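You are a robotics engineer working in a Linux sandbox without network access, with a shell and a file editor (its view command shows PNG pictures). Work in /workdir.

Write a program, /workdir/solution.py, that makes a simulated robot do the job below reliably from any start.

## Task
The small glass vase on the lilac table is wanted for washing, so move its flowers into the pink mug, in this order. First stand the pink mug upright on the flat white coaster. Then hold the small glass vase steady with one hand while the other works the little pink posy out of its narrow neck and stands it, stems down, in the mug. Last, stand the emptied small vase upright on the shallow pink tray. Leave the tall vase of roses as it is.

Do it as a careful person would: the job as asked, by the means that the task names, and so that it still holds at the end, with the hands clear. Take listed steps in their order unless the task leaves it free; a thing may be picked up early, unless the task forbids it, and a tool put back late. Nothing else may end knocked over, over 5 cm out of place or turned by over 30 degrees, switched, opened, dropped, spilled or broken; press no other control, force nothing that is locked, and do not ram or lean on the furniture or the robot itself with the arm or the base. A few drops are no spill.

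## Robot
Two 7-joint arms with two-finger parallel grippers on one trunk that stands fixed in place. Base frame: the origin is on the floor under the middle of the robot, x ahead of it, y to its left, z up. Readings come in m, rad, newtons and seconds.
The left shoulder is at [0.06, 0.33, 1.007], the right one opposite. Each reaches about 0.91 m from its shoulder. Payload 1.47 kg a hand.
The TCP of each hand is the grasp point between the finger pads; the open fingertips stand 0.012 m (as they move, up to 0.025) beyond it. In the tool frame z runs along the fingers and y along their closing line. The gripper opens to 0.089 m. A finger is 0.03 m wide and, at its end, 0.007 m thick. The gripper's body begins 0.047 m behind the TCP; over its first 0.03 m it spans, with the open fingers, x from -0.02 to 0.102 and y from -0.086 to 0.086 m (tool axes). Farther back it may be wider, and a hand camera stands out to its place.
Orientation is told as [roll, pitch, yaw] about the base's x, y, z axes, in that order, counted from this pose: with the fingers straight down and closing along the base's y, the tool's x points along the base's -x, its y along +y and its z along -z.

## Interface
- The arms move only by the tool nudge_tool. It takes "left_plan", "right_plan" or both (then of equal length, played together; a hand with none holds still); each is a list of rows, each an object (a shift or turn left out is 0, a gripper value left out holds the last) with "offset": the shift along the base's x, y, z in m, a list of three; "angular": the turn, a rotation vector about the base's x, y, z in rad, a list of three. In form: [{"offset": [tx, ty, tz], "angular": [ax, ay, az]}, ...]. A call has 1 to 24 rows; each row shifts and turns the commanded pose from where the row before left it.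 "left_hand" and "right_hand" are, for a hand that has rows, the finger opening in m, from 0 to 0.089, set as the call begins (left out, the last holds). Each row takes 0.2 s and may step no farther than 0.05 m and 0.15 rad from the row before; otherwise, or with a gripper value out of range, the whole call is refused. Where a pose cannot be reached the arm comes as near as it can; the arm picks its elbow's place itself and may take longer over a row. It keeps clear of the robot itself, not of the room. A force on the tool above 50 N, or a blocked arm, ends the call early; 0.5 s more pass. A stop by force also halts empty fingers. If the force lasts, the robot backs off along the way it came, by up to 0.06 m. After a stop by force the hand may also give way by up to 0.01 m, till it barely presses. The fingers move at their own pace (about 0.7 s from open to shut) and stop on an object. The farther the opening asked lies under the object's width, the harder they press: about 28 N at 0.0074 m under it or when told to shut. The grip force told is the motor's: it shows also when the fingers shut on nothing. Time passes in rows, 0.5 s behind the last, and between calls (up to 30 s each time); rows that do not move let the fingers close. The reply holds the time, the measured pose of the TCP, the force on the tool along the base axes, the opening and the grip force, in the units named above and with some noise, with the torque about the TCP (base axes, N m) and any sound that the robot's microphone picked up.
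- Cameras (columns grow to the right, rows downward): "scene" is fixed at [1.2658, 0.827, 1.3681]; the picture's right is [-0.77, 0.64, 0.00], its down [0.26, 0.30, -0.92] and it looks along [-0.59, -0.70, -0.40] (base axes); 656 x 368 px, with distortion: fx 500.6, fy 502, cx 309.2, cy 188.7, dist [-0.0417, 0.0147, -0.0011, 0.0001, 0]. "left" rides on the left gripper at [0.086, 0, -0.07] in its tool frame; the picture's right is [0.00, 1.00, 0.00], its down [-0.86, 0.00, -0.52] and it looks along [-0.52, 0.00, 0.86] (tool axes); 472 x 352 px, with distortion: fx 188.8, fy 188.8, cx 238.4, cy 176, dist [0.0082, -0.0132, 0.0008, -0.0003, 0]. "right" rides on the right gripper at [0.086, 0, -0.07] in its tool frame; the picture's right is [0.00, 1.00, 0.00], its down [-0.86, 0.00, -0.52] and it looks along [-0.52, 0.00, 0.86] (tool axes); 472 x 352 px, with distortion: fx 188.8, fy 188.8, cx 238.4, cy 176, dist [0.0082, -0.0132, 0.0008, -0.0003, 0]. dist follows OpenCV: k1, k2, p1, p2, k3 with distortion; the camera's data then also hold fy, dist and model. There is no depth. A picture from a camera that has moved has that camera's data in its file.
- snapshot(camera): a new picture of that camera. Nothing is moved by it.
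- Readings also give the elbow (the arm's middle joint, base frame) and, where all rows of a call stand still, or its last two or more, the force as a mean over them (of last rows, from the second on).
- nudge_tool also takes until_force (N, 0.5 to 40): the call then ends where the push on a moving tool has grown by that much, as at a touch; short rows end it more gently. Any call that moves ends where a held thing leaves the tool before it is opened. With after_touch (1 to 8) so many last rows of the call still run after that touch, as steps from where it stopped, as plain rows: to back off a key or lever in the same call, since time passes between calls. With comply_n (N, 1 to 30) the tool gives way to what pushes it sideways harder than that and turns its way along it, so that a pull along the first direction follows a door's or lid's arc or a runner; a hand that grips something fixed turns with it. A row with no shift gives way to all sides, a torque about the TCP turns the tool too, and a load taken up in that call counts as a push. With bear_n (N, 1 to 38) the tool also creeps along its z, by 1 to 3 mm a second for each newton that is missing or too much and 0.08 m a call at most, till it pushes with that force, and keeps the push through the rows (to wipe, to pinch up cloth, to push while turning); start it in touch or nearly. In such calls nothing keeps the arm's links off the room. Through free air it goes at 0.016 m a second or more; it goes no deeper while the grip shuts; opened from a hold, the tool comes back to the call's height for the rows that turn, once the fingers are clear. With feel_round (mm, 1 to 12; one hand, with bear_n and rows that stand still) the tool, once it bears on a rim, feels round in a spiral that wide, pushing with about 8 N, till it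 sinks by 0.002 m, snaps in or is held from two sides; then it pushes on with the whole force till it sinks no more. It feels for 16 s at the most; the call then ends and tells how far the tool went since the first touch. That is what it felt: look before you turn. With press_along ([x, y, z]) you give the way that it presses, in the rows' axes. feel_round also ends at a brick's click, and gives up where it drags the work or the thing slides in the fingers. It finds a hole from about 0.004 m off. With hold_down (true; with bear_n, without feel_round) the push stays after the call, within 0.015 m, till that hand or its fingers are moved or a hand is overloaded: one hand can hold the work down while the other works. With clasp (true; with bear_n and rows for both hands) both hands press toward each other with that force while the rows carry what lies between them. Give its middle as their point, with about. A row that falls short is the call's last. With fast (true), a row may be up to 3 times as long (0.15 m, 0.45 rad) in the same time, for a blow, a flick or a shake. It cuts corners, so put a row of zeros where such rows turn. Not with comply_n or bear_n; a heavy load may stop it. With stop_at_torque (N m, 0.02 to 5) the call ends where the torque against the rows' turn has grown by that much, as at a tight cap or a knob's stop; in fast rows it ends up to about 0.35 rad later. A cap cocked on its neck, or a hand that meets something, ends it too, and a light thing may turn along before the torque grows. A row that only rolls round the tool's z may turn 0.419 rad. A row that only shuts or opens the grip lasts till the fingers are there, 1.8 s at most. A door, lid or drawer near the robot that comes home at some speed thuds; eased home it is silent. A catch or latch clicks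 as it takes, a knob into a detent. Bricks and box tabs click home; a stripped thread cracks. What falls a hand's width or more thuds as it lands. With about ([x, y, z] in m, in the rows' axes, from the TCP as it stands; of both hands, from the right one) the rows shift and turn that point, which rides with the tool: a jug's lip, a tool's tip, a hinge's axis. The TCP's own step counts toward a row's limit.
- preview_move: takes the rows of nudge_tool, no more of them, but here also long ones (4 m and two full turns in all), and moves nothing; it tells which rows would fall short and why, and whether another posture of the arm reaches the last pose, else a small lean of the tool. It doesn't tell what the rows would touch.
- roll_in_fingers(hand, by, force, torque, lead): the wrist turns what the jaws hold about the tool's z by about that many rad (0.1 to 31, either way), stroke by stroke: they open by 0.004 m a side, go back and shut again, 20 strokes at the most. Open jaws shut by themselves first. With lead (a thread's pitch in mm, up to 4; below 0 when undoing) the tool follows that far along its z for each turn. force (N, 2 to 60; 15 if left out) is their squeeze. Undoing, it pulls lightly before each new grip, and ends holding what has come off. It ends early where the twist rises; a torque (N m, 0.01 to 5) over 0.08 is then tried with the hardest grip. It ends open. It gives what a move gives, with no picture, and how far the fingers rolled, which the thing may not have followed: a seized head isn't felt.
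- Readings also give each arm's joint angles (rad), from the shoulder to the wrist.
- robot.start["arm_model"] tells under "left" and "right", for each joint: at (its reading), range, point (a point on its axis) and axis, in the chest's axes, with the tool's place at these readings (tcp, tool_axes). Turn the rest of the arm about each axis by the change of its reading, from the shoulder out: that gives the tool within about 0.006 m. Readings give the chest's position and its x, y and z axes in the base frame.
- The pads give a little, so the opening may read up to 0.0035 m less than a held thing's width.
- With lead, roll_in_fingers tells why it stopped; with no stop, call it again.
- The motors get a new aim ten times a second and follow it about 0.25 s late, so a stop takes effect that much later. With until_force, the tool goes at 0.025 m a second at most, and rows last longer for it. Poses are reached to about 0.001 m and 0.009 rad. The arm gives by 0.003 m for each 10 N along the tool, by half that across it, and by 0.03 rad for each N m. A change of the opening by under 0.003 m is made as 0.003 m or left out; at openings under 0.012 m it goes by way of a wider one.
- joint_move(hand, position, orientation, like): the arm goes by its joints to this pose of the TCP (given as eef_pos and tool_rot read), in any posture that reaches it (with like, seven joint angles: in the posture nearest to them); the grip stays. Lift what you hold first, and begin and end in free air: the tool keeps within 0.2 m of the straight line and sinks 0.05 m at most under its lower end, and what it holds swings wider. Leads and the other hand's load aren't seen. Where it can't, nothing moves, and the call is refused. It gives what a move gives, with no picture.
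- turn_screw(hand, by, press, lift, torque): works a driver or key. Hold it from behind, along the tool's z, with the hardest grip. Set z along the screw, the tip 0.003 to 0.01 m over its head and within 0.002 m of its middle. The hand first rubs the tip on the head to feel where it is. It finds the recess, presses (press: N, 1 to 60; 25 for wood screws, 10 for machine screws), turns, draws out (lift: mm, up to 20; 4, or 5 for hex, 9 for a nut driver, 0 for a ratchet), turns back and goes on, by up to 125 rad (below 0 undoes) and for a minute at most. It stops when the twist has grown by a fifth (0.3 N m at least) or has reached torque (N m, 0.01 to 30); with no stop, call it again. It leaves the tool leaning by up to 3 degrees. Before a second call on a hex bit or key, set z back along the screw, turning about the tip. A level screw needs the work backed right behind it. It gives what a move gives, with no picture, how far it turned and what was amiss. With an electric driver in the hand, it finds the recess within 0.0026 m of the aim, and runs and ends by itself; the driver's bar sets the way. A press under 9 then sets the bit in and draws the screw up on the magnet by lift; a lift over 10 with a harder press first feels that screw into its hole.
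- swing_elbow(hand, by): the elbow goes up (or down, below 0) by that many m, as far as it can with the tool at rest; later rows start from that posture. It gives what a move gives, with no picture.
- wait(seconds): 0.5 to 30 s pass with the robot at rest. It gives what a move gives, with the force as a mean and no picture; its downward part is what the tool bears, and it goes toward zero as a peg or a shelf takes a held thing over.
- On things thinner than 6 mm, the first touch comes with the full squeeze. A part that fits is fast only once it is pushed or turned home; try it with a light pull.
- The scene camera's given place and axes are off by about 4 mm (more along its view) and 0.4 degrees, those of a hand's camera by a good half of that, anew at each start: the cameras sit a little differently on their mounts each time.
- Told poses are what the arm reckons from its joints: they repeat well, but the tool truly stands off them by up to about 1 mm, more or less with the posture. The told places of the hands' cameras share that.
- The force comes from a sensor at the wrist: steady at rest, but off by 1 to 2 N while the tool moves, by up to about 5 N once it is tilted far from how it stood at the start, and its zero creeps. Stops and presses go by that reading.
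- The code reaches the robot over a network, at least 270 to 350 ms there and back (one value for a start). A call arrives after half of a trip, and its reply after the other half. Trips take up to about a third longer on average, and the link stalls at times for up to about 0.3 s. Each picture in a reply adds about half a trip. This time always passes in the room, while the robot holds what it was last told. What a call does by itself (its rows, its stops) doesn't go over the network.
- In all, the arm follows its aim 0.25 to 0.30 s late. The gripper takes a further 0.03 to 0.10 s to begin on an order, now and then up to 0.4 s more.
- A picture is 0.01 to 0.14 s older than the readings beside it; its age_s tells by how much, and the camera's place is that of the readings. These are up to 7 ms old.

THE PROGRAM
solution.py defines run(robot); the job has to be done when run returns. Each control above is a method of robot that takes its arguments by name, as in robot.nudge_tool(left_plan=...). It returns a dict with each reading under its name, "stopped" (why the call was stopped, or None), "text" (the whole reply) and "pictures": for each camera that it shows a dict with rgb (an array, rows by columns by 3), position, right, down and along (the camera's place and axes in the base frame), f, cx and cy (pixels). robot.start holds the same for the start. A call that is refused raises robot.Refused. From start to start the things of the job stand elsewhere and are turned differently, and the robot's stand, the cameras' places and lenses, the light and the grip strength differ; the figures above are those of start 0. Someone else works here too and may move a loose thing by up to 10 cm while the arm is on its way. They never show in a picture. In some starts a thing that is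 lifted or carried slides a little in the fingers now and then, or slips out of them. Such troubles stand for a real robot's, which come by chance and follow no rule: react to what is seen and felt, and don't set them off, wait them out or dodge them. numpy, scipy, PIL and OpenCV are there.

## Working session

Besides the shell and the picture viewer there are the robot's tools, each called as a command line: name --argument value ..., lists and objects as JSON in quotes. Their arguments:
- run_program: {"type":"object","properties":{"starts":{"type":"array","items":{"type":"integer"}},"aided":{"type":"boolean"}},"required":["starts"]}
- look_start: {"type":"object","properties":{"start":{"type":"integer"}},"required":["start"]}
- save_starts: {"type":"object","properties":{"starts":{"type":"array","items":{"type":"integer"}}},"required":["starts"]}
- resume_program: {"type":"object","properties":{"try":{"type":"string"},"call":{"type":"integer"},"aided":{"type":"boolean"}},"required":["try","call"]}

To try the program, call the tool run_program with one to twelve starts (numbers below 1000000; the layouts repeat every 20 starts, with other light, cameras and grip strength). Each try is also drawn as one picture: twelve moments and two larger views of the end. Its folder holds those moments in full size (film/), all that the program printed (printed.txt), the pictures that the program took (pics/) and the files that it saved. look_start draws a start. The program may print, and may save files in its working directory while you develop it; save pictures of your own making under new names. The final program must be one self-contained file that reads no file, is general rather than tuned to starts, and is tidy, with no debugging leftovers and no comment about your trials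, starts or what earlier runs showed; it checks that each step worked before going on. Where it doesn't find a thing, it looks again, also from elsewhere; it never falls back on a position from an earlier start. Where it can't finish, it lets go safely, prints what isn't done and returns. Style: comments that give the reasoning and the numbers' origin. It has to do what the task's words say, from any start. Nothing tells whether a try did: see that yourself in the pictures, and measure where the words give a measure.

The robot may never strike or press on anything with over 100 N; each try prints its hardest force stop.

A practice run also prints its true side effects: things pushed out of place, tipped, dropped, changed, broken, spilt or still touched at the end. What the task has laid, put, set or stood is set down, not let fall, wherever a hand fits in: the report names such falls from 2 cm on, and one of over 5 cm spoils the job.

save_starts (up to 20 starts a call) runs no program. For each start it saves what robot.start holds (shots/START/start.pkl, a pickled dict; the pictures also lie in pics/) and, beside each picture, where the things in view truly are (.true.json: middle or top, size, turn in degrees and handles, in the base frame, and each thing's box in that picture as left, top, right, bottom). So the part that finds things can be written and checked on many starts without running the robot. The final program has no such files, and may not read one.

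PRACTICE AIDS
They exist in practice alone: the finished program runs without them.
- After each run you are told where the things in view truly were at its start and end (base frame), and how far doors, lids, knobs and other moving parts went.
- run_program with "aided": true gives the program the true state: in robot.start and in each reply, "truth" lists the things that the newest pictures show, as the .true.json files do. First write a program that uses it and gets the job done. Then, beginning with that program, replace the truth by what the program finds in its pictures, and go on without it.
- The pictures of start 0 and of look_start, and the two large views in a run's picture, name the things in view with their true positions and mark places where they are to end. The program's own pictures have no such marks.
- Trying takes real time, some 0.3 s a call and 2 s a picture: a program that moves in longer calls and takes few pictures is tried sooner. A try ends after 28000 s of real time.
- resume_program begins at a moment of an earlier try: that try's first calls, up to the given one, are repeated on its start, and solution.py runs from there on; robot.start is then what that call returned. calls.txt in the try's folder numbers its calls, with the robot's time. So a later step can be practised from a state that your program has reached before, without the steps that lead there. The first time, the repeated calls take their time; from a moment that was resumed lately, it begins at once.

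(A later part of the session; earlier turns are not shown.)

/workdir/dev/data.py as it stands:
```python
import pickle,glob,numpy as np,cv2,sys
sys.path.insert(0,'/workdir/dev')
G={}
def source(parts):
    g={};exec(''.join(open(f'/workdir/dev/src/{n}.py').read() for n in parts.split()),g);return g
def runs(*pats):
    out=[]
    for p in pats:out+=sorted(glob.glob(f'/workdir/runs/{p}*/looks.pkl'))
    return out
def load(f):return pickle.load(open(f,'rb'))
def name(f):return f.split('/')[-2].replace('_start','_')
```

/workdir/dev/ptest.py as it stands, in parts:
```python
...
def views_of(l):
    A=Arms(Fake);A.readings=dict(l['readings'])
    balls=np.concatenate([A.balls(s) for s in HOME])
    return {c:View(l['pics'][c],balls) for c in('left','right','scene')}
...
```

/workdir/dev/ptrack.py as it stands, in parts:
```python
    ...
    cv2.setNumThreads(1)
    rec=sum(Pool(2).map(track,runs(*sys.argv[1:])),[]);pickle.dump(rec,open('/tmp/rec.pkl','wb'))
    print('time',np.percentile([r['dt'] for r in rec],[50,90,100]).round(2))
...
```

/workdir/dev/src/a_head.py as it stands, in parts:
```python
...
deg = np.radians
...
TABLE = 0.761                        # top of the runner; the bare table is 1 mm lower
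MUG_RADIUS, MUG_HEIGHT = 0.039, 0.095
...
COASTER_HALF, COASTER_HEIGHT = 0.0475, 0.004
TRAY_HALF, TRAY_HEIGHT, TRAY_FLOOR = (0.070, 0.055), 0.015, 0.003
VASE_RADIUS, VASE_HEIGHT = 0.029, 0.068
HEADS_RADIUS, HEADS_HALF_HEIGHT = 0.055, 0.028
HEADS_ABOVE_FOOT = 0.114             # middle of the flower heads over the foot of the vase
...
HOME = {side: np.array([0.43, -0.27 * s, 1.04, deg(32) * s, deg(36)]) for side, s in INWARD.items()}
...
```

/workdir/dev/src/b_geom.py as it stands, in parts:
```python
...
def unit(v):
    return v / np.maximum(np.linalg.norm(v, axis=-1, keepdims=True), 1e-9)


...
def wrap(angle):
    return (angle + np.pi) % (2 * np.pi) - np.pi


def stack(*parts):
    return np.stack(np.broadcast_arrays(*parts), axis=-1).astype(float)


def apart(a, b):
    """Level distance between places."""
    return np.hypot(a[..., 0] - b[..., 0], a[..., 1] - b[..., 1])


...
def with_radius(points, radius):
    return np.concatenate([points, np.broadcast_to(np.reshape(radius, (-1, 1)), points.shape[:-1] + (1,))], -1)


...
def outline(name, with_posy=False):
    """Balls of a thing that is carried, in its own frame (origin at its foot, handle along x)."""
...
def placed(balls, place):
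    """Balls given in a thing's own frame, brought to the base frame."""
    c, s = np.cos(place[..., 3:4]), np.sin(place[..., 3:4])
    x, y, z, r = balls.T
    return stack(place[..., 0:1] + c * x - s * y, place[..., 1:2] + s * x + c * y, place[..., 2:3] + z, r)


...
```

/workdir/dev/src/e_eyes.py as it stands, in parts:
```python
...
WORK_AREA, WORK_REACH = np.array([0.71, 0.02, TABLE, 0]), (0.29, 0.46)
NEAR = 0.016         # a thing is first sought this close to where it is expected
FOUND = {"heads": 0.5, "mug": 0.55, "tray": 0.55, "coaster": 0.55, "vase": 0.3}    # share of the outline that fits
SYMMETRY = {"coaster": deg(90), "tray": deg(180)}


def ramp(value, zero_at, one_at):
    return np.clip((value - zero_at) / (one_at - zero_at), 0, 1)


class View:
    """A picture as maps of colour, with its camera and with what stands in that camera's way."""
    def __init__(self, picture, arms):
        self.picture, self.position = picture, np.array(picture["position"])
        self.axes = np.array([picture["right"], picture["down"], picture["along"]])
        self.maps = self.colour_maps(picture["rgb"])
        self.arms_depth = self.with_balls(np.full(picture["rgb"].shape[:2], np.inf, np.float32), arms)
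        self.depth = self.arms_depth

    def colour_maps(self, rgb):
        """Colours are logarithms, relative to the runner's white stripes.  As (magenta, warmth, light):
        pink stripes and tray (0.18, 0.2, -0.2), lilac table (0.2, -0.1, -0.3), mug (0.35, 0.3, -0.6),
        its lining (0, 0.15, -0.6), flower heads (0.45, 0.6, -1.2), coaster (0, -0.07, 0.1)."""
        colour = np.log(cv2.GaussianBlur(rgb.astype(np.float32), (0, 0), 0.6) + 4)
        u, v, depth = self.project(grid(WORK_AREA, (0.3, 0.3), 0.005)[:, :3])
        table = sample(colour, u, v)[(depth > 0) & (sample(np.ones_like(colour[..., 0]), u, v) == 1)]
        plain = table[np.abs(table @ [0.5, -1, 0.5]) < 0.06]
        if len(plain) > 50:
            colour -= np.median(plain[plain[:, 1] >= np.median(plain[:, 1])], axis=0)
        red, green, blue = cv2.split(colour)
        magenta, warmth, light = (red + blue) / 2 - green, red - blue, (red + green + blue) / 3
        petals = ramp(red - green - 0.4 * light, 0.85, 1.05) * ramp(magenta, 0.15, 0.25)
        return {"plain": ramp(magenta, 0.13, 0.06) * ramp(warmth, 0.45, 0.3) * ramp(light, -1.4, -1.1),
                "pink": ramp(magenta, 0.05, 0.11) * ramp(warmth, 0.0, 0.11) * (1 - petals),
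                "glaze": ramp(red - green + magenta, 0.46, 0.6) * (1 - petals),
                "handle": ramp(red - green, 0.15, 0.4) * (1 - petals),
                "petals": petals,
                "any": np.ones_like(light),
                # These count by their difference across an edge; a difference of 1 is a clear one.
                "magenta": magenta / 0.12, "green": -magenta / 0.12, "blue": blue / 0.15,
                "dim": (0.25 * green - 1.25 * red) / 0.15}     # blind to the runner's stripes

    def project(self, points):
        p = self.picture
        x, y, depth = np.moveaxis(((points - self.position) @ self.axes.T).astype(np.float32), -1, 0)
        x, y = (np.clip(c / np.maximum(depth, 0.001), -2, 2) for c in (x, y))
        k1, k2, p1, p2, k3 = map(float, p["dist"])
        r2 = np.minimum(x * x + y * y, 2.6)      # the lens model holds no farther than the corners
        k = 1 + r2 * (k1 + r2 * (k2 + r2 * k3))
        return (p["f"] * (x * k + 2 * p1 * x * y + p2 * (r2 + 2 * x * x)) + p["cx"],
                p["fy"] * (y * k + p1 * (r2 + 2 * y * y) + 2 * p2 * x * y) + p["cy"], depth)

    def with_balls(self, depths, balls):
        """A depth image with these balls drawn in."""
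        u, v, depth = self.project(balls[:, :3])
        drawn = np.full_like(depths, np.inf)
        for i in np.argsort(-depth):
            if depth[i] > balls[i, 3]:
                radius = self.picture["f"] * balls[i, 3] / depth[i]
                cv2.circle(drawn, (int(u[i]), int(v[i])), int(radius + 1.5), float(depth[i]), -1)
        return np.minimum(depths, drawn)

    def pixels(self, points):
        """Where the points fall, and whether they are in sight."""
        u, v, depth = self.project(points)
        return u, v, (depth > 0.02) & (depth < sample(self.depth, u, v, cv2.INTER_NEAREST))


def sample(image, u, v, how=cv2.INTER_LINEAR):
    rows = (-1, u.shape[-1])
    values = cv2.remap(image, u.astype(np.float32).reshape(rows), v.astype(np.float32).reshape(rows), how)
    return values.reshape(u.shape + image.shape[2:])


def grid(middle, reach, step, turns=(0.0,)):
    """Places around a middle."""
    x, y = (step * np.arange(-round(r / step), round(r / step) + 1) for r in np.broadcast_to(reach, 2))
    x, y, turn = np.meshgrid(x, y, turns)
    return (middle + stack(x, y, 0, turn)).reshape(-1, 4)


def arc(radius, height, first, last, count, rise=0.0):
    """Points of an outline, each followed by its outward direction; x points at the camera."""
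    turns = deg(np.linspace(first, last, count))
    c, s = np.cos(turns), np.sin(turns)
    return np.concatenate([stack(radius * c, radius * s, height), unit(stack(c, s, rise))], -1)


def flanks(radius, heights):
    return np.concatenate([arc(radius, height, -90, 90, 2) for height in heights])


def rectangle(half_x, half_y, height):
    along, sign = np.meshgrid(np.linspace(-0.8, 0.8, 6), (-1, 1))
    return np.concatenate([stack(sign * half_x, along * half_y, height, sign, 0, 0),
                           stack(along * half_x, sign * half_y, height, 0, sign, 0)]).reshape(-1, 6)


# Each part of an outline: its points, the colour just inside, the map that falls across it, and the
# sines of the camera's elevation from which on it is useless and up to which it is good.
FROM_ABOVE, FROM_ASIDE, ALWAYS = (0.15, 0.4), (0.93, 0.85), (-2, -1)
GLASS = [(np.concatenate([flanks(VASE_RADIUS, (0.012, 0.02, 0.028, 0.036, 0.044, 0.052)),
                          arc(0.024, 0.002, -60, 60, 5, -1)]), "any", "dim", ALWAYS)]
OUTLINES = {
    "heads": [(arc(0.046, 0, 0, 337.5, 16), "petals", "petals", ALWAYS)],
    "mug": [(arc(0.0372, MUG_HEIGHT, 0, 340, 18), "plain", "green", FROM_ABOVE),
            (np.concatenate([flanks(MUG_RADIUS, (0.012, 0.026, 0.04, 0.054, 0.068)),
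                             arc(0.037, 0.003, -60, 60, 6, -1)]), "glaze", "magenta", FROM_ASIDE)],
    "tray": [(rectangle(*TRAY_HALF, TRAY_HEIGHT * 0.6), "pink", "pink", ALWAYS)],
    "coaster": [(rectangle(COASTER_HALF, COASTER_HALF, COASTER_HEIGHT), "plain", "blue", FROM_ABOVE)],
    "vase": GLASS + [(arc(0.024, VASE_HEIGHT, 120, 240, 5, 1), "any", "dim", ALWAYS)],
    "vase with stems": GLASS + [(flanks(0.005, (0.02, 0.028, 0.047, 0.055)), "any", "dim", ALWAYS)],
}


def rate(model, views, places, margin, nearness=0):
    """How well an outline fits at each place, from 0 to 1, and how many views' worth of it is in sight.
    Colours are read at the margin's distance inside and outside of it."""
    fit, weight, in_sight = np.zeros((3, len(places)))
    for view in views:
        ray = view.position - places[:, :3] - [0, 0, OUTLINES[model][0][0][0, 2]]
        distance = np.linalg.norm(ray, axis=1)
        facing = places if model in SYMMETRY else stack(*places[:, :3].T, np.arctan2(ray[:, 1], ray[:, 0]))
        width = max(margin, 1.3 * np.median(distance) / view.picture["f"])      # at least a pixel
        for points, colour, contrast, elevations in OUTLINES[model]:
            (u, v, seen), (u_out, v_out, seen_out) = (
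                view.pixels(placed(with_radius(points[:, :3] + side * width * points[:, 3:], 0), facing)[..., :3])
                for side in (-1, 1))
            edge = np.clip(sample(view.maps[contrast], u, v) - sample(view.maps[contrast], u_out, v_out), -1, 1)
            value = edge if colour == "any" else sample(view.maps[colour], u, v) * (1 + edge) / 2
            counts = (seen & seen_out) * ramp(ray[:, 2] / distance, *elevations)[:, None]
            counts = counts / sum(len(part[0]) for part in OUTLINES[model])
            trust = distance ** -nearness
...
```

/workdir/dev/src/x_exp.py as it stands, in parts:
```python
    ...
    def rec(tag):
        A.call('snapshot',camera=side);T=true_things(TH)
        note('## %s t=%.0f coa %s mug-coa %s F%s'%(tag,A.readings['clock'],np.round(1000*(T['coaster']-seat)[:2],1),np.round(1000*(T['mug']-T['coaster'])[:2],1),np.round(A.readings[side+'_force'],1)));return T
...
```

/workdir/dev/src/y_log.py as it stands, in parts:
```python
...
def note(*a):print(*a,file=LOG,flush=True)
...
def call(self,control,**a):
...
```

```bash
cd /workdir/dev; python3 - <<'E'
s=open('src/e_eyes.py').read()
a=s.index('def rectangle(');
new='''def rectangle(half_x, half_y, height):
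    along, sign = np.meshgrid(np.linspace(-0.8, 0.8, 6), (-1, 1))
    return np.concatenate([stack(sign * half_x, along * half_y, height, sign, 0, 0),
                           stack(along * half_x, sign * half_y, height, 0, sign, 0)]).reshape(-1, 6)


def filling(half_x, half_y, height):
    """Points within a rectangle, in a spiral that no stripes can line up with."""
    n = np.arange(40)
    x, y = np.cos(2.4 * n), np.sin(2.4 * n)
    scale = np.sqrt((n + 0.5) / len(n)) / np.maximum(np.abs(x), np.abs(y))
    return stack(x * scale * (half_x - 0.006), y * scale * (half_y - 0.006), height, 0, 0, 0)


# Each part of an outline: its points, the colour just inside, the map that falls across it, and the
# sines of the camera's elevation at which it is useless and at which it is good.
FROM_ABOVE, FROM_ASIDE, ALWAYS = (0.15, 0.4), (0.93, 0.85), (-2, -1)
GLASS = [(np.concatenate([flanks(VASE_RADIUS, (0.012, 0.02, 0.028, 0.036, 0.044, 0.052)),
                          arc(0.024, 0.002, -60, 60, 5, -1)]), None, "dim", ALWAYS)]
OUTLINES = {
    "heads": [(arc(0.046, 0, 0, 337.5, 16), "petals", "petals", ALWAYS)],
    "mug": [(arc(0.0372, MUG_HEIGHT, 0, 340, 18), "plain", "green", FROM_ABOVE),
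            (np.concatenate([flanks(MUG_RADIUS, (0.012, 0.026, 0.04, 0.054, 0.068)),
                             arc(0.037, 0.003, -60, 60, 6, -1)]), "glaze", "magenta", FROM_ASIDE)],
    "tray": [(rectangle(*TRAY_HALF, TRAY_HEIGHT * 0.6), "pink", "pink", ALWAYS),
             (filling(*TRAY_HALF, TRAY_HEIGHT * 0.6), "pink", None, ALWAYS)],
    "coaster": [(rectangle(COASTER_HALF, COASTER_HALF, COASTER_HEIGHT), "plain", "blue", FROM_ABOVE),
                (filling(COASTER_HALF, COASTER_HALF, COASTER_HEIGHT), "plain", None, FROM_ABOVE)],
    "vase": GLASS + [(arc(0.024, VASE_HEIGHT, 120, 240, 5, 1), None, "dim", ALWAYS)],
    "vase with stems": GLASS + [(flanks(0.005, (0.02, 0.028, 0.047, 0.055)), None, "dim", ALWAYS)],
}


def rate(model, views, places, margin, nearness=0):
    """The evidence for a thing at each place, and how many views' worth of its outline is in sight.

    Colours are read at the margin's distance inside and outside of the outline.  A point scores
    1 for a clear edge, -0.5 for a wrong colour, and 0 if it is hidden."""
    evidence, in_sight = np.zeros((2, len(places)))
    total = sum(len(points) for points, _, contrast, _ in OUTLINES[model] if contrast)
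    for view in views:
        ray = view.position - places[:, :3] - [0, 0, OUTLINES[model][0][0][0, 2]]
        distance = np.linalg.norm(ray, axis=1)
        facing = places if model in SYMMETRY else stack(*places[:, :3].T, np.arctan2(ray[:, 1], ray[:, 0]))
        width = max(margin, 1.3 * np.median(distance) / view.picture["f"])      # at least a pixel
        for points, colour, contrast, elevations in OUTLINES[model]:
            inside, outside = (with_radius(points[:, :3] + side * width * points[:, 3:], 0) for side in (-1, 1))
            u, v, seen = view.pixels(placed(inside, facing)[..., :3])
            edge = 0
            if contrast:
                u_out, v_out, seen_out = view.pixels(placed(outside, facing)[..., :3])
                edge = np.clip(sample(view.maps[contrast], u, v) - sample(view.maps[contrast], u_out, v_out), -1, 1)
                seen &= seen_out
            score = sample(view.maps[colour], u, v) * (0.5 + edge) - 0.5 if colour else edge - 0.25
            share = ramp(ray[:, 2] / distance, *elevations) / total
            evidence += share * (seen * score).sum(1) * (0.4 / distance.mean()) ** nearness
            in_sight += share * seen.sum(1) * bool(contrast)
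    return evidence, in_sight


def search(model, views, middle, reach, stay=0.0):
    """The best place within reach of a middle, and its evidence.  The best spots of a coarse grid are
    followed down to a millimetre, where near cameras count most.  Each centimetre away from the
    middle costs the evidence given as stay."""
    def rated(places, margin, nearness):
        margin = max(margin, 0.014 * (model == "heads"))         # the petals make a ragged outline
        turned = np.abs(places[:, 3] - middle[3]) * COASTER_HALF
        return rate(model, views, places, margin, nearness)[0] - stay * np.hypot(apart(places, middle), turned) / 0.01

    coarse = 0.005 if model.startswith("vase") or stay else 0.01
    turns = np.arange(0, SYMMETRY[model], deg(15)) if model in SYMMETRY and not stay else (0.0,)
    places = grid(middle, reach, coarse, turns)
    ratings = np.concatenate([rated(part, coarse, 0) for part in np.array_split(places, 1 + len(places) // 2000)])
    results = []
    for _ in range(1 if stay else 3):
        place = places[np.argmax(ratings)]
        ratings[apart(places, place) < 0.03] = -np.inf
        for step in (0.0035, 0.0012):
            around = grid(place, 2 * step, step, np.arange(-2, 3) * step / COASTER_HALF if model in SYMMETRY else (0.0,))
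            fine = rated(around, 1.3 * step, 1.5)
            place = np.average(around, axis=0, weights=np.exp((fine - fine.max()) / 0.02))
        results.append((place, rated(place[None], 0.005, 0)[0]))
    return max(results, key=lambda result: result[1])


def bulk(things):
    """Balls that fill the things which can hide others."""
    fills = {"mug": stack(0, 0, [0.03, 0.05, 0.07], MUG_RADIUS), "vase": stack(0, 0, [0.024, 0.046], VASE_RADIUS),
             "heads": with_radius(arc(0.026, 0, 0, 315, 8)[:, :3], HEADS_HALF_HEIGHT)}
    return np.concatenate([np.zeros((0, 4))] + [placed(fills[name], things[name]) for name in fills if name in things])


def handle_turn(views, mug, stay):
    """The turn at which the mug's handle shows best beside its body.  Any other than the given one
    costs up to stay."""
    bow, turns = deg(np.linspace(-60, 60, 7)), deg(np.arange(-180, 180, 4.0))
    handle = stack(MUG_RADIUS + 0.033 * np.cos(bow), 0, 0.052 + 0.033 * np.sin(bow), 0)
    points = placed(handle, mug + stack(0, 0, 0, turns))[..., :3]
    evidence = np.zeros(len(turns))
    for view in views:
        u, v, seen = view.pixels(points)
        body = view.with_balls(np.full_like(view.depth, np.inf), bulk({"mug": mug}))
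        seen &= np.isinf(sample(body, u, v, cv2.INTER_NEAREST))
        nearness = 0.4 / np.linalg.norm(view.position - mug[:3])
        evidence += nearness * (seen * (sample(view.maps["handle"], u, v) - 0.55)).mean(1)
    evidence = np.convolve(np.pad(evidence, 1, "wrap"), [0.25, 0.5, 0.25], "valid")
    return wrap(mug[3] + turns[np.argmax(evidence - stay * np.minimum(1, np.abs(turns) / deg(45)))])


def posy_is_in_vase(things):
    """So it is taken to be wherever the flowers stand and the mug is not under them."""
    return "heads" in things and ("mug" not in things or apart(things["heads"], things["mug"]) > 0.06)


class Eyes:
    def __init__(self, arms):
        self.arms = arms
        self.scene_shift = None

    def look(self, expected, in_hand):
        """Where the things are.  One that is hidden is taken to be where it is expected; one that
        is in no picture although its place is in plain sight is left out."""
        pictures = [self.arms.call("snapshot", camera=name)["pictures"][name] for name in ("scene", "left", "right")]
        balls = np.concatenate([self.arms.balls(side) for side in HOME]) + [0, 0, 0, 0.004]
        views, things = [View(picture, balls) for picture in pictures], dict(expected)
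        if self.scene_shift is not None:
            views[0].centre += self.scene_shift
        for name in NAMES:
            if name not in in_hand:
                for view in views:
                    view.hide(things, name)
                place = self.find(name, views, things, "heads" not in in_hand and posy_is_in_vase(things))
                things.pop(name, None)
                if place is not None:
                    things[name] = place
        if self.scene_shift is None and len(things) == len(NAMES):
            self.scene_shift = self.align(views[0], things)
        return things

    def find(self, name, views, things, with_stems):
        model, expected = name, things.get(name)
        middle, reach = WORK_AREA + [0, 0, HEADS_ABOVE_FOOT * (name == "heads"), 0], WORK_REACH
        if expected is not None:
            middle, reach = expected, FAR
        if name == "vase" and with_stems:
            # The glass is faint, but it can only be under its flowers.
            model, middle, reach = "vase with stems", np.array([*things["heads"][:2], TABLE, 0]), 0.04
        place, evidence, in_sight, stay = None, 0, 0, 0
        if expected is not None:
            (place, evidence), stay = search(model, views, expected, NEAR, STAY), 0.25
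            in_sight = rate(model, views, place[None], 0.005)[1][0]
            self.note[name] = [evidence, in_sight]
        if place is None or evidence < 0.35 * in_sight or apart(place, expected) > NEAR:
            elsewhere, other = search(model, views, middle, reach)
            self.note[name] = self.note.get(name, []) + ['G', other]
            if other > max(evidence, 0) + CLEAR:
                place, evidence, stay = elsewhere, other, 0
        if place is None or evidence < -0.1:
            return None
        if name == "mug":
            place[3] = handle_turn(views, place, stay)
        return place

    def align(self, scene, things):
        """The far-off scene camera errs by up to 2 cm on the table.  This is the shift of its picture
        that makes it agree with the hands' cameras."""
        shifts, centre = grid(np.zeros(4), 8, 1)[:, :2], scene.centre
        evidence = np.zeros(len(shifts))
        for name in ("mug", "tray", "coaster"):
            scene.hide(things, name)
            for i, shift in enumerate(shifts):
                scene.centre = centre + shift
                evidence[i] += rate(name, [scene], things[name][None], 0.004)[0][0]
        return np.average(shifts, axis=0, weights=np.exp((evidence - evidence.max()) / 0.05))


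'''
s=s[:a]+new
s=s.replace('''FOUND = {"heads": 0.5, "mug": 0.55, "tray": 0.55, "coaster": 0.55, "vase": 0.3}    # share of the outline that fits
''','''FAR = 0.13
STAY, CLEAR = 0.06, 0.25
NAMES = ("heads", "mug", "vase", "tray", "coaster")      # the taller ones first, since they hide the others
''')
s=s.replace('''        self.maps = self''','''        self.centre = np.array([picture["cx"], picture["cy"]])
        self.maps = self''').replace('p["cx"],','self.centre[0],').replace('p["cy"], depth','self.centre[1], depth')
s=s.replace('''                "any": np.ones_like(light),\n''','')
s=s.replace('''    def pixels(self''','''    def hide(self, things, sought):
        """Let the arms and all things but the sought one block the view."""
        self.depth = self.with_balls(self.arms_depth, bulk({name: things[name] for name in things if name != sought}))

    def pixels(self''')
open('src/e_eyes.py','w').write(s)
E
sed -i 's/FOUND/NAMES/g' ptrack.py; export OMP_NUM_THREADS=1 OPENBLAS_NUM_THREADS=1; python3 ptrack.py 025
```

```text
time [0.16 0.61 2.24]
heads 224 missing 0 err [ 8.2 14.6 19.1 21. ] ang [0. 0. 0. 0.] q [0.6  0.9  1.43] global 10
mug 236 missing 0 err [ 3.1  6.  16.9 17.9] ang [  2.   9. 128. 165.] q [-0.04  0.41  0.96] global 26
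vase 181 missing 0 err [ 2.2  4.6  8.  16. ] ang [0. 0. 0. 0.] q [0.68 0.96 1.61] global 2
tray 252 missing 1 err [ 3.7  9.9 17.  64.5] ang [ 0.  3.  8. 86.] q [-0.06  0.22  0.7 ] global 64
coaster 252 missing 16 err [ 94.  343.9 587.8 589.2] ang [ 7. 34. 44. 44.] q [-0.63 -0.03  0.41] global 164
025_21 9 approach ['vase'] coaster ([98.0, 56.0], 2) [0.14, 0.66, 'G', 0.42]
025_21 10 approach ['vase'] tray ([-1.0, -11.0], -2) [0.14, 0.67, 'G', 0.22]
025_21 10 approach ['vase'] coaster ([93.0, 58.0], 6) [0.16, 1.24, 'G', 0.23]
025_21 11 stand_posy_i ['vase', 'stems'] mug ([1.0, -1.0], 43) [1.07, 1.24]
025_21 11 stand_posy_i ['vase', 'stems'] coaster None [-0.23, 1.92, 'G', 0.13]
025_21 12 stand_posy_i ['vase', 'stems'] tray ([2.0, -11.0], -5) [0.4, 0.83]
025_21 12 stand_posy_i ['vase', 'stems'] coaster ([-220.0, 200.0], 3) ['G', 0.48]
025_21 13 move_posy ['vase'] coaster ([-226.0, 211.0], 4) [0.21, 1.66, 'G', 0.23]
025_21 14 deliver ['vase'] coaster ([-225.0, 139.0], 4) [0.0, 2.65, 'G', 0.25]
025_21 15 run [] coaster ([-227.0, 139.0], 6) [0.44, 2.73, 'G', 0.55]
025_25 9 approach ['vase'] tray ([5.0, -8.0], -3) [0.15, 0.58, 'G', 0.18]
025_25 10 approach ['vase'] tray ([7.0, -7.0], -4) [0.25, 0.75, 'G', 0.26]
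025_25 11 stand_posy_i ['vase', 'stems'] tray ([8.0, 5.0], -3) [0.03, 0.54, 'G', 0.21]
025_25 12 stand_posy_i ['vase', 'stems'] tray ([10.0, 6.0], -1) [0.34, 1.04, 'G', 0.46]
025_25 14 deliver ['vase'] tray ([1.0, -18.0], 6) [-0.07, 1.67, 'G', 0.03]
025_26 6 seat_mug [] coaster None [-0.12, 1.33, 'G', 0.24]
025_26 7 seat_mug [] coaster None ['G', 0.12]
025_26 8 run [] coaster ([-283.0, 98.0], -35) ['G', 0.4]
025_26 9 approach [] coaster ([-282.0, 92.0], -37) [0.53, 2.0, 'G', 0.73]
025_26 10 approach [] tray ([-8.0, -6.0], 8) [0.08, 0.38, 'G', 0.07]
025_26 10 approach [] coaster ([-283.0, 90.0], -38) [0.8, 2.0]
025_26 11 deliver ['vase'] coaster ([-282.0, 76.0], -39) [0.68, 2.04, 'G', 0.7]
025_26 12 run [] coaster ([-282.0, 75.0], -37) [0.41, 3.0, 'G', 0.42]
025_26 13 approach [] coaster ([-276.0, 68.0], -40) [0.7, 2.33, 'G', 0.69]
025_26 14 approach [] coaster ([-275.0, 66.0], -44) [0.4, 2.29, 'G', 0.48]
025_26 15 approach ['vase'] coaster ([-280.0, 121.0], -42) [-0.11, 1.21, 'G', 0.48]
025_26 16 approach ['vase'] coaster ([-280.0, 122.0], -41) [0.42, 0.75]
025_26 17 stand_posy_i ['vase', 'stems'] coaster ([-277.0, 105.0], -44) [0.13, 0.5, 'G', 0.33]
025_26 18 stand_posy_i ['vase', 'stems'] tray ([7.0, 8.0], 3) [-0.01, 0.04, 'G', 0.06]
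025_26 18 stand_posy_i ['vase', 'stems'] coaster ([-277.0, 99.0], 43) [0.19, 0.33]
025_26 19 move_posy ['vase'] coaster ([-279.0, 96.0], -44) [0.72, 1.75]
025_26 20 deliver ['vase'] tray ([10.0, -16.0], -7) [0.13, 1.38, 'G', -0.03]
025_26 20 deliver ['vase'] coaster ([-280.0, 96.0], -44) [0.75, 2.0]
025_26 21 run [] coaster ([-281.0, 101.0], -41) [0.34, 3.0, 'G', 0.43]
025_27 11 stand_posy_i ['vase', 'stems'] mug ([-0.0, 0.0], 31) [0.76, 1.47]
025_27 11 stand_posy_i ['vase', 'stems'] tray ([-1.0, -12.0], 2) [0.08, 0.42, 'G', 0.21]
025_27 12 stand_posy_i ['vase', 'stems'] tray ([-1.0, -11.0], -3) [0.47, 0.71]
025_27 13 move_posy ['vase'] tray ([2.0, -12.0], -5) [0.41, 1.25, 'G', 0.43]
025_27 14 deliver ['vase'] tray ([8.0, -12.0], -7) [0.26, 1.17, 'G', 0.22]
025_28 8 approach [] coaster ([-86.0, 32.0], 5) [-0.09, 1.66, 'G', 0.3]
025_28 9 deliver ['vase'] coaster ([-77.0, 32.0], 2) [0.03, 1.58, 'G', 0.27]
025_28 14 approach ['vase'] tray ([-4.0, 8.0], 2) [0.54, 1.04]
025_28 15 stand_posy_i ['vase', 'stems'] tray ([-5.0, 9.0], 2) [0.52, 1.0]
025_28 15 stand_posy_i ['vase', 'stems'] coaster ([-4.0, 12.0], 0) [0.34, 1.24, 'G', 0.54]
215 bad
```

```bash
cd /workdir/dev; cat > pshow.py <<'E'
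"""python3 pshow.py name map run:look ... : crops around estimate"""
from ptest import *
n,mp=sys.argv[1:3];rec=pickle.load(open('/tmp/rec.pkl','rb'));tiles=[]
for a in sys.argv[3:]:
    rn,i=a.split(':');i=int(i);r=[r for r in rec if r['run']==rn and r['i']==i and r['n']==n][0]
    l=load('/workdir/runs/%s/looks.pkl'%rn.replace('_','_start'))[i];T=r['T'];p=T[n].copy()
    if r['e']:p[:2]+=r['e'][0]/1000;p[3]+=deg(r['e'][1])
    row=[]
    for c,V in views_of(l).items():
        V.hide(T,n);u,v,d=V.project(p[:3]+[0,0,.04*(n in('mug','vase'))]);R=V.picture['f']*.11/max(d,.1);S=128
        M=np.array([[S/R,0,S-u*S/R],[0,S/R,S-v*S/R]],float)
        rgb=V.picture['rgb'].copy();hid=V.depth<d;rgb[hid]=rgb[hid]//2+np.uint8([0,0,100])
        ims=[cv2.warpAffine(rgb,M,(2*S,2*S),flags=cv2.INTER_CUBIC),cv2.cvtColor(cv2.warpAffine((np.clip(V.maps[mp],0,1)*255).astype(np.uint8),M,(2*S,2*S)),cv2.COLOR_GRAY2RGB)]
        ray=V.position-p[:3];f=p if n in SYMMETRY else np.r_[p[:3],np.arctan2(ray[1],ray[0])]
        for pts,*_ in OUTLINES[n]:
            uu,vv,seen=V.pixels(placed(with_radius(pts[:,:3],0),f)[None,:,:3])
            for x,y,s in zip(uu[0],vv[0],seen[0]):
                for im in ims:cv2.circle(im,tuple(np.clip(M@[x,y,1],-9999,9999).astype(int).tolist()),1,(0,255,0) if s else (255,0,0),-1)
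        row+=ims
    tiles.append(np.hstack(row))
cv2.imwrite('/tmp/a.png',np.vstack(tiles)[...,::-1])
E
python3 pshow.py coaster plain 025_26:10 025_21:9 025_26:6 025_21:11
```

```text
(no output)
```

View /tmp/a.png

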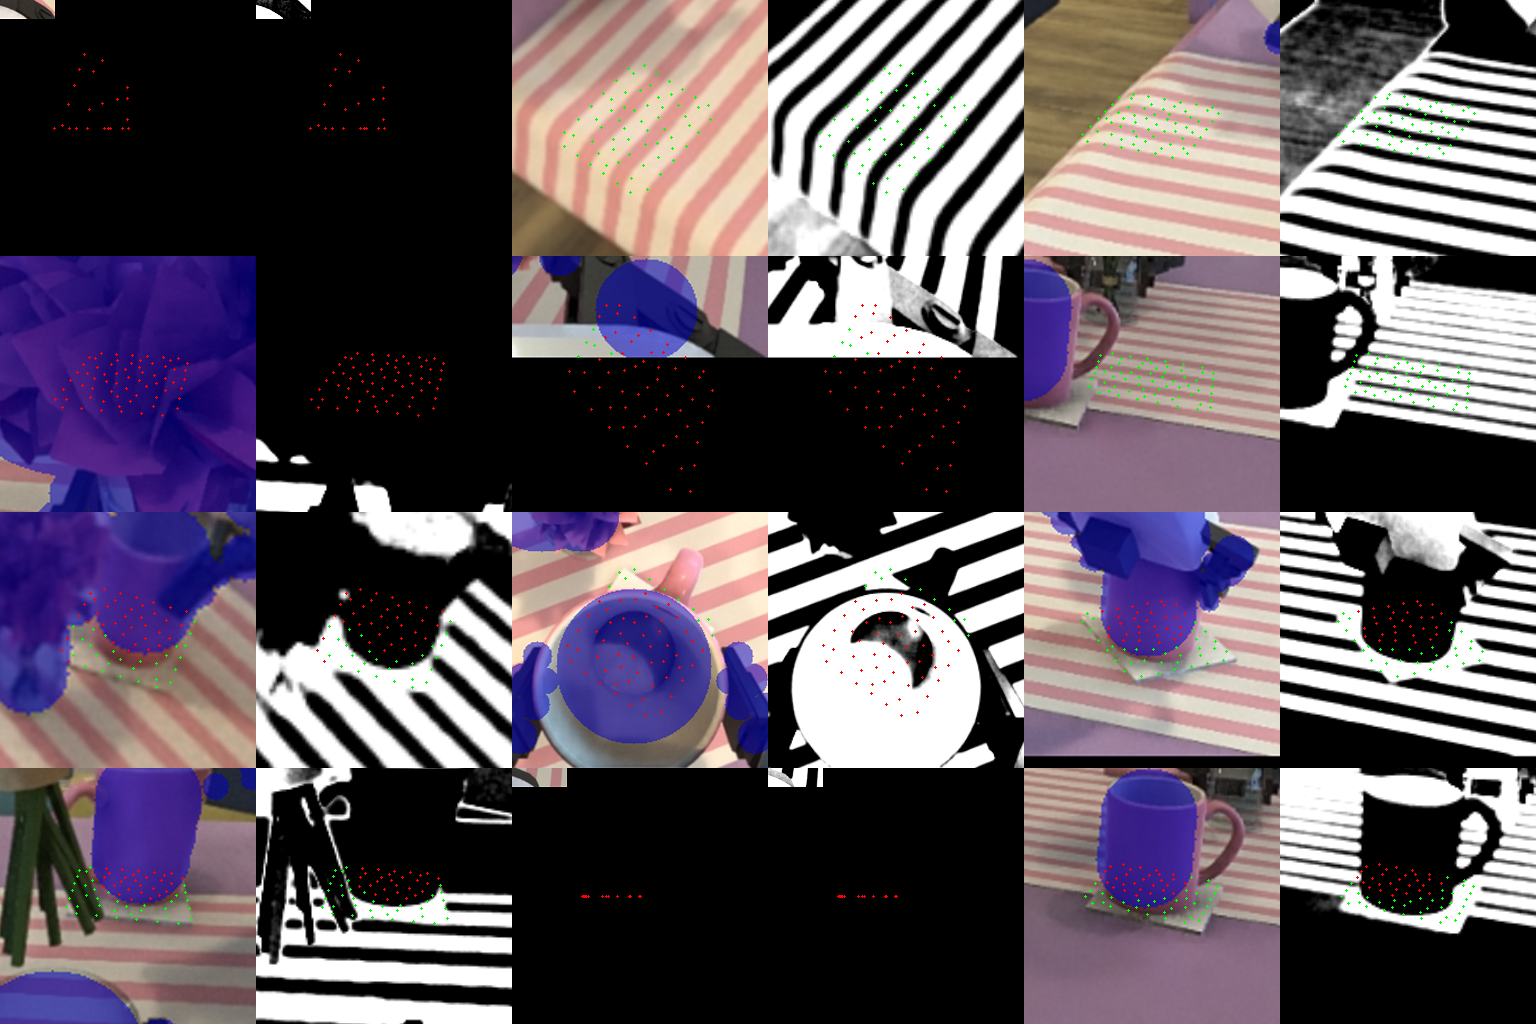

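```bash
cd /workdir/dev; python3 - <<'E'
s=open('src/e_eyes.py').read()
a=s.index('    def with_balls(');b=s.index('    def pixels(self')
s=s[:a]+'''    def depth_image(self, bodies):
        """How far away the nearest of these convex bodies is in each pixel; each is given by points."""
        image = np.full(self.picture["rgb"].shape[:2], np.inf, np.float32)
        u, v, depth = self.project(bodies)
        corners = np.stack([u, v], -1).round().astype(np.int32)
        for i in np.argsort(-depth.mean(-1)):
            if depth[i].min() > 0:
                cv2.fillConvexPoly(image, cv2.convexHull(corners[i]), float(depth[i].min()))
        return image

    def hide(self, things, sought):
        """Let the arms and all things but the sought one block the view."""
        self.depth = np.minimum(self.arms_depth, self.depth_image(bodies_of(things, sought)))

'''+s[b:]
s=s.replace('''        self.arms_depth = self.with_balls(np.full(picture["rgb"].shape[:2], np.inf, np.float32), arms)
''','''        self.arms_depth = self.depth_image(arms[:, None, :3] + (arms[:, None, 3:] + 0.005) * SPHERE)
        if np.linalg.norm(arms[:, :3] - self.position, axis=1).min() < 0.1:
            self.arms_depth[-40:] = 0        # a hand's camera has the palm in its lowest rows
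''')
s=s.replace('''def ramp(''','''SPHERE = unit(np.array([corner for corner in product((-1, 0, 1), repeat=3) if any(corner)]))


def ramp(''',1)
s=s.replace(" for side in HOME]) + [0, 0, 0, 0.004]"," for side in HOME])")
a=s.index('def bulk(');b=s.index('def handle_turn')
s=s[:a]+'''def bodies_of(things, but=None):
    """Points around each of the things that can hide others, with 2 mm to spare."""
    shapes = {"mug": (MUG_RADIUS, 0, MUG_HEIGHT), "vase": (VASE_RADIUS, 0, VASE_HEIGHT),
              "heads": (HEADS_RADIUS - 0.005, -0.02, HEADS_HALF_HEIGHT)}
    return np.reshape([[things[name][:3] + arc(radius + 0.002, height, 0, 330, 12)[:, :3] for height in heights]
                       for name, (radius, *heights) in shapes.items() if name in things and name != but], (-1, 24, 3))


'''+s[b:]
s=s.replace('''view.with_balls(np.full_like(view.depth, np.inf), bulk({"mug": mug}))''','''view.depth_image(bodies_of({"mug": mug}))''')
a=s.index('        petals = ramp');b=s.index('                "handle"')
s=s[:a]+'''        petals = ramp(red - green - 0.4 * light, 0.85, 1.05) * ramp(magenta, 0.15, 0.25)
        glaze = ramp(red - green + magenta, 0.46, 0.6) * (1 - petals)
        table = ramp(light, -1.3, -1.0) * ramp(warmth, 0.45, 0.33) * ramp(red - green + magenta, 0.62, 0.5)
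        return {"table": table, "glaze": glaze, "petals": petals,
                "plain": table * ramp(magenta, 0.13, 0.06),
                "pink": table * ramp(magenta, 0.05, 0.11) * ramp(warmth, 0.0, 0.11),
'''+s[b:]
s=s.replace('''            score = sample(view.maps[colour], u, v) * (0.5 + edge) - 0.5 if colour else edge - 0.25
''','''            score = edge - 0.25
            if colour:
                right = sample(view.maps[colour], u, v)
                wrong = np.maximum(sample(view.maps["table"], u, v) - right, 0)
                score = right * edge - (0.5 if contrast else 1.2) * wrong
''')
open('src/e_eyes.py','w').write(s)
E
python3 ptrack.py 025
```

```text
time [0.19 0.39 2.65]
heads 224 missing 0 err [ 8.2 13.7 19.2 20. ] ang [0. 0. 0. 0.] q [0.7  1.01 1.55] global 6
mug 236 missing 0 err [ 3.1  6.1 14.2 17.6] ang [  2.   9.  64. 172.] q [-0.06  0.4   1.  ] global 24
vase 181 missing 0 err [ 2.2  4.4  8.8 15.9] ang [0. 0. 0. 0.] q [0.56 0.77 1.53] global 2
tray 252 missing 10 err [ 4.9  7.8 13.6 18. ] ang [ 1.  2.  8. 89.] q [-0.05  0.12  0.58] global 106
coaster 252 missing 0 err [  3.1  16.2 124.6 130.9] ang [ 1.  6. 21. 22.] q [-0.3   0.22  0.55] global 56
025_21 11 stand_posy_i ['vase', 'stems'] mug ([1.0, -1.0], 35) [1.07, 1.24]
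025_21 11 stand_posy_i ['vase', 'stems'] tray ([9.0, -3.0], -4) [0.19, 0.71, 'G', 0.21]
025_21 12 stand_posy_i ['vase', 'stems'] tray ([11.0, 2.0], -2) [0.2, 0.96, 'G', 0.2]
025_25 10 approach ['vase'] tray ([11.0, 10.0], -2) [0.22, 0.75, 'G', 0.22]
025_25 11 stand_posy_i ['vase', 'stems'] tray ([12.0, 6.0], -3) [0.02, 0.29, 'G', 0.03]
025_25 12 stand_posy_i ['vase', 'stems'] tray ([12.0, 7.0], -2) [0.12, 0.79, 'G', 0.15]
025_25 14 deliver ['vase'] tray None [-0.55, 1.42, 'G', 0.15]
025_27 9 approach ['vase'] tray ([2.0, -11.0], -1) [0.21, 0.83, 'G', 0.37]
025_27 11 stand_posy_i ['vase', 'stems'] mug ([-0.0, 1.0], 27) [1.03, 1.47]
025_28 8 approach [] tray ([-5.0, -8.0], 3) [0.31, 1.08, 'G', 0.38]
025_28 9 deliver ['vase'] tray ([-9.0, -5.0], 10) [0.13, 1.0, 'G', 0.32]
025_28 13 approach ['vase'] tray ([-4.0, 8.0], 2) [0.44, 1.25]
025_28 15 stand_posy_i ['vase', 'stems'] coaster ([-4.0, 12.0], 0) [0.74, 1.11]
025_28 16 stand_posy_i ['vase', 'stems'] coaster ([-4.0, 12.0], 0) [0.81, 1.11]
025_28 17 move_posy ['vase'] coaster ([-3.0, 11.0], -1) [0.69, 1.53]
025_32 4 seat_mug [] coaster ([94.0, 91.0], 15) [0.33, 1.17, 'G', 0.8]
025_32 5 seat_mug [] coaster ([88.0, 90.0], 17) [0.68, 2.12, 'G', 0.81]
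025_32 6 run [] mug ([5.0, 5.0], -17) [1.19, 2.79]
025_32 6 run [] coaster ([85.0, 90.0], 15) [0.72, 1.58]
025_32 7 approach [] mug ([0.0, -2.0], -17) [0.76, 2.71, 'G', 0.63]
025_32 7 approach [] coaster ([85.0, 89.0], 14) [0.65, 1.42]
025_32 8 approach [] mug ([5.0, 5.0], -17) [1.05, 2.26]
025_32 8 approach [] coaster ([85.0, 91.0], 13) [0.58, 1.38]
025_32 9 deliver ['vase'] mug ([5.0, 7.0], -17) [0.87, 1.26]
025_32 9 deliver ['vase'] coaster ([85.0, 92.0], 12) [0.22, 0.46]
025_32 10 run [] mug ([5.0, 6.0], -17) [0.93, 2.47]
025_32 10 run [] coaster ([9.0, 15.0], 16) [-0.42, 2.29, 'G', 0.65]
025_32 11 approach [] mug ([6.0, 7.0], -9) [0.75, 1.53]
025_32 11 approach [] coaster ([9.0, 16.0], 15) [0.33, 0.79]
025_32 12 approach [] coaster ([7.0, 17.0], 14) [0.26, 0.42]
025_32 13 approach ['vase'] coaster ([13.0, 12.0], 21) [0.07, 0.21, 'G', 0.17]
025_32 14 approach ['vase'] coaster ([13.0, 11.0], 21) [0.29, 0.42]
025_32 15 stand_posy_i ['vase', 'stems'] coaster ([15.0, 12.0], 22) [0.1, 0.25]
025_32 16 stand_posy_i ['vase', 'stems'] coaster ([15.0, 12.0], 21) [0.19, 0.29]
025_32 17 move_posy ['vase'] mug ([5.0, 8.0], -5) [0.49, 0.71]
025_32 17 move_posy ['vase'] tray None [-0.24, 1.0, 'G', -0.11]
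025_32 17 move_posy ['vase'] coaster ([-2.0, -19.0], 14) [0.11, 0.62, 'G', 0.74]
025_32 18 deliver ['vase'] coaster ([-3.0, -19.0], 14) [0.41, 1.33, 'G', 0.65]
025_32 19 run [] mug ([4.0, 6.0], -17) [0.67, 1.21]
025_32 19 run [] coaster ([-3.0, -19.0], 15) [0.54, 1.62, 'G', 0.61]
025_33 7 approach [] coaster ([9.0, -0.0], 0) [1.38, 1.67]
025_33 8 approach [] coaster ([10.0, -0.0], 0) [1.4, 1.67]
025_33 9 deliver ['mug'] coaster ([10.0, -1.0], 1) [0.61, 0.79]
025_33 14 approach [] tray None [-0.18, 0.92, 'G', -0.11]
91 bad
```

```bash
cd /workdir/dev; python3 pshow.py tray pink 025_25:14 025_33:14 025_21:0 025_21:11; cp /tmp/a.png /tmp/b.png; python3 pshow.py coaster plain 025_32:4 025_32:19 025_28:16
```

```text
(no output)
```

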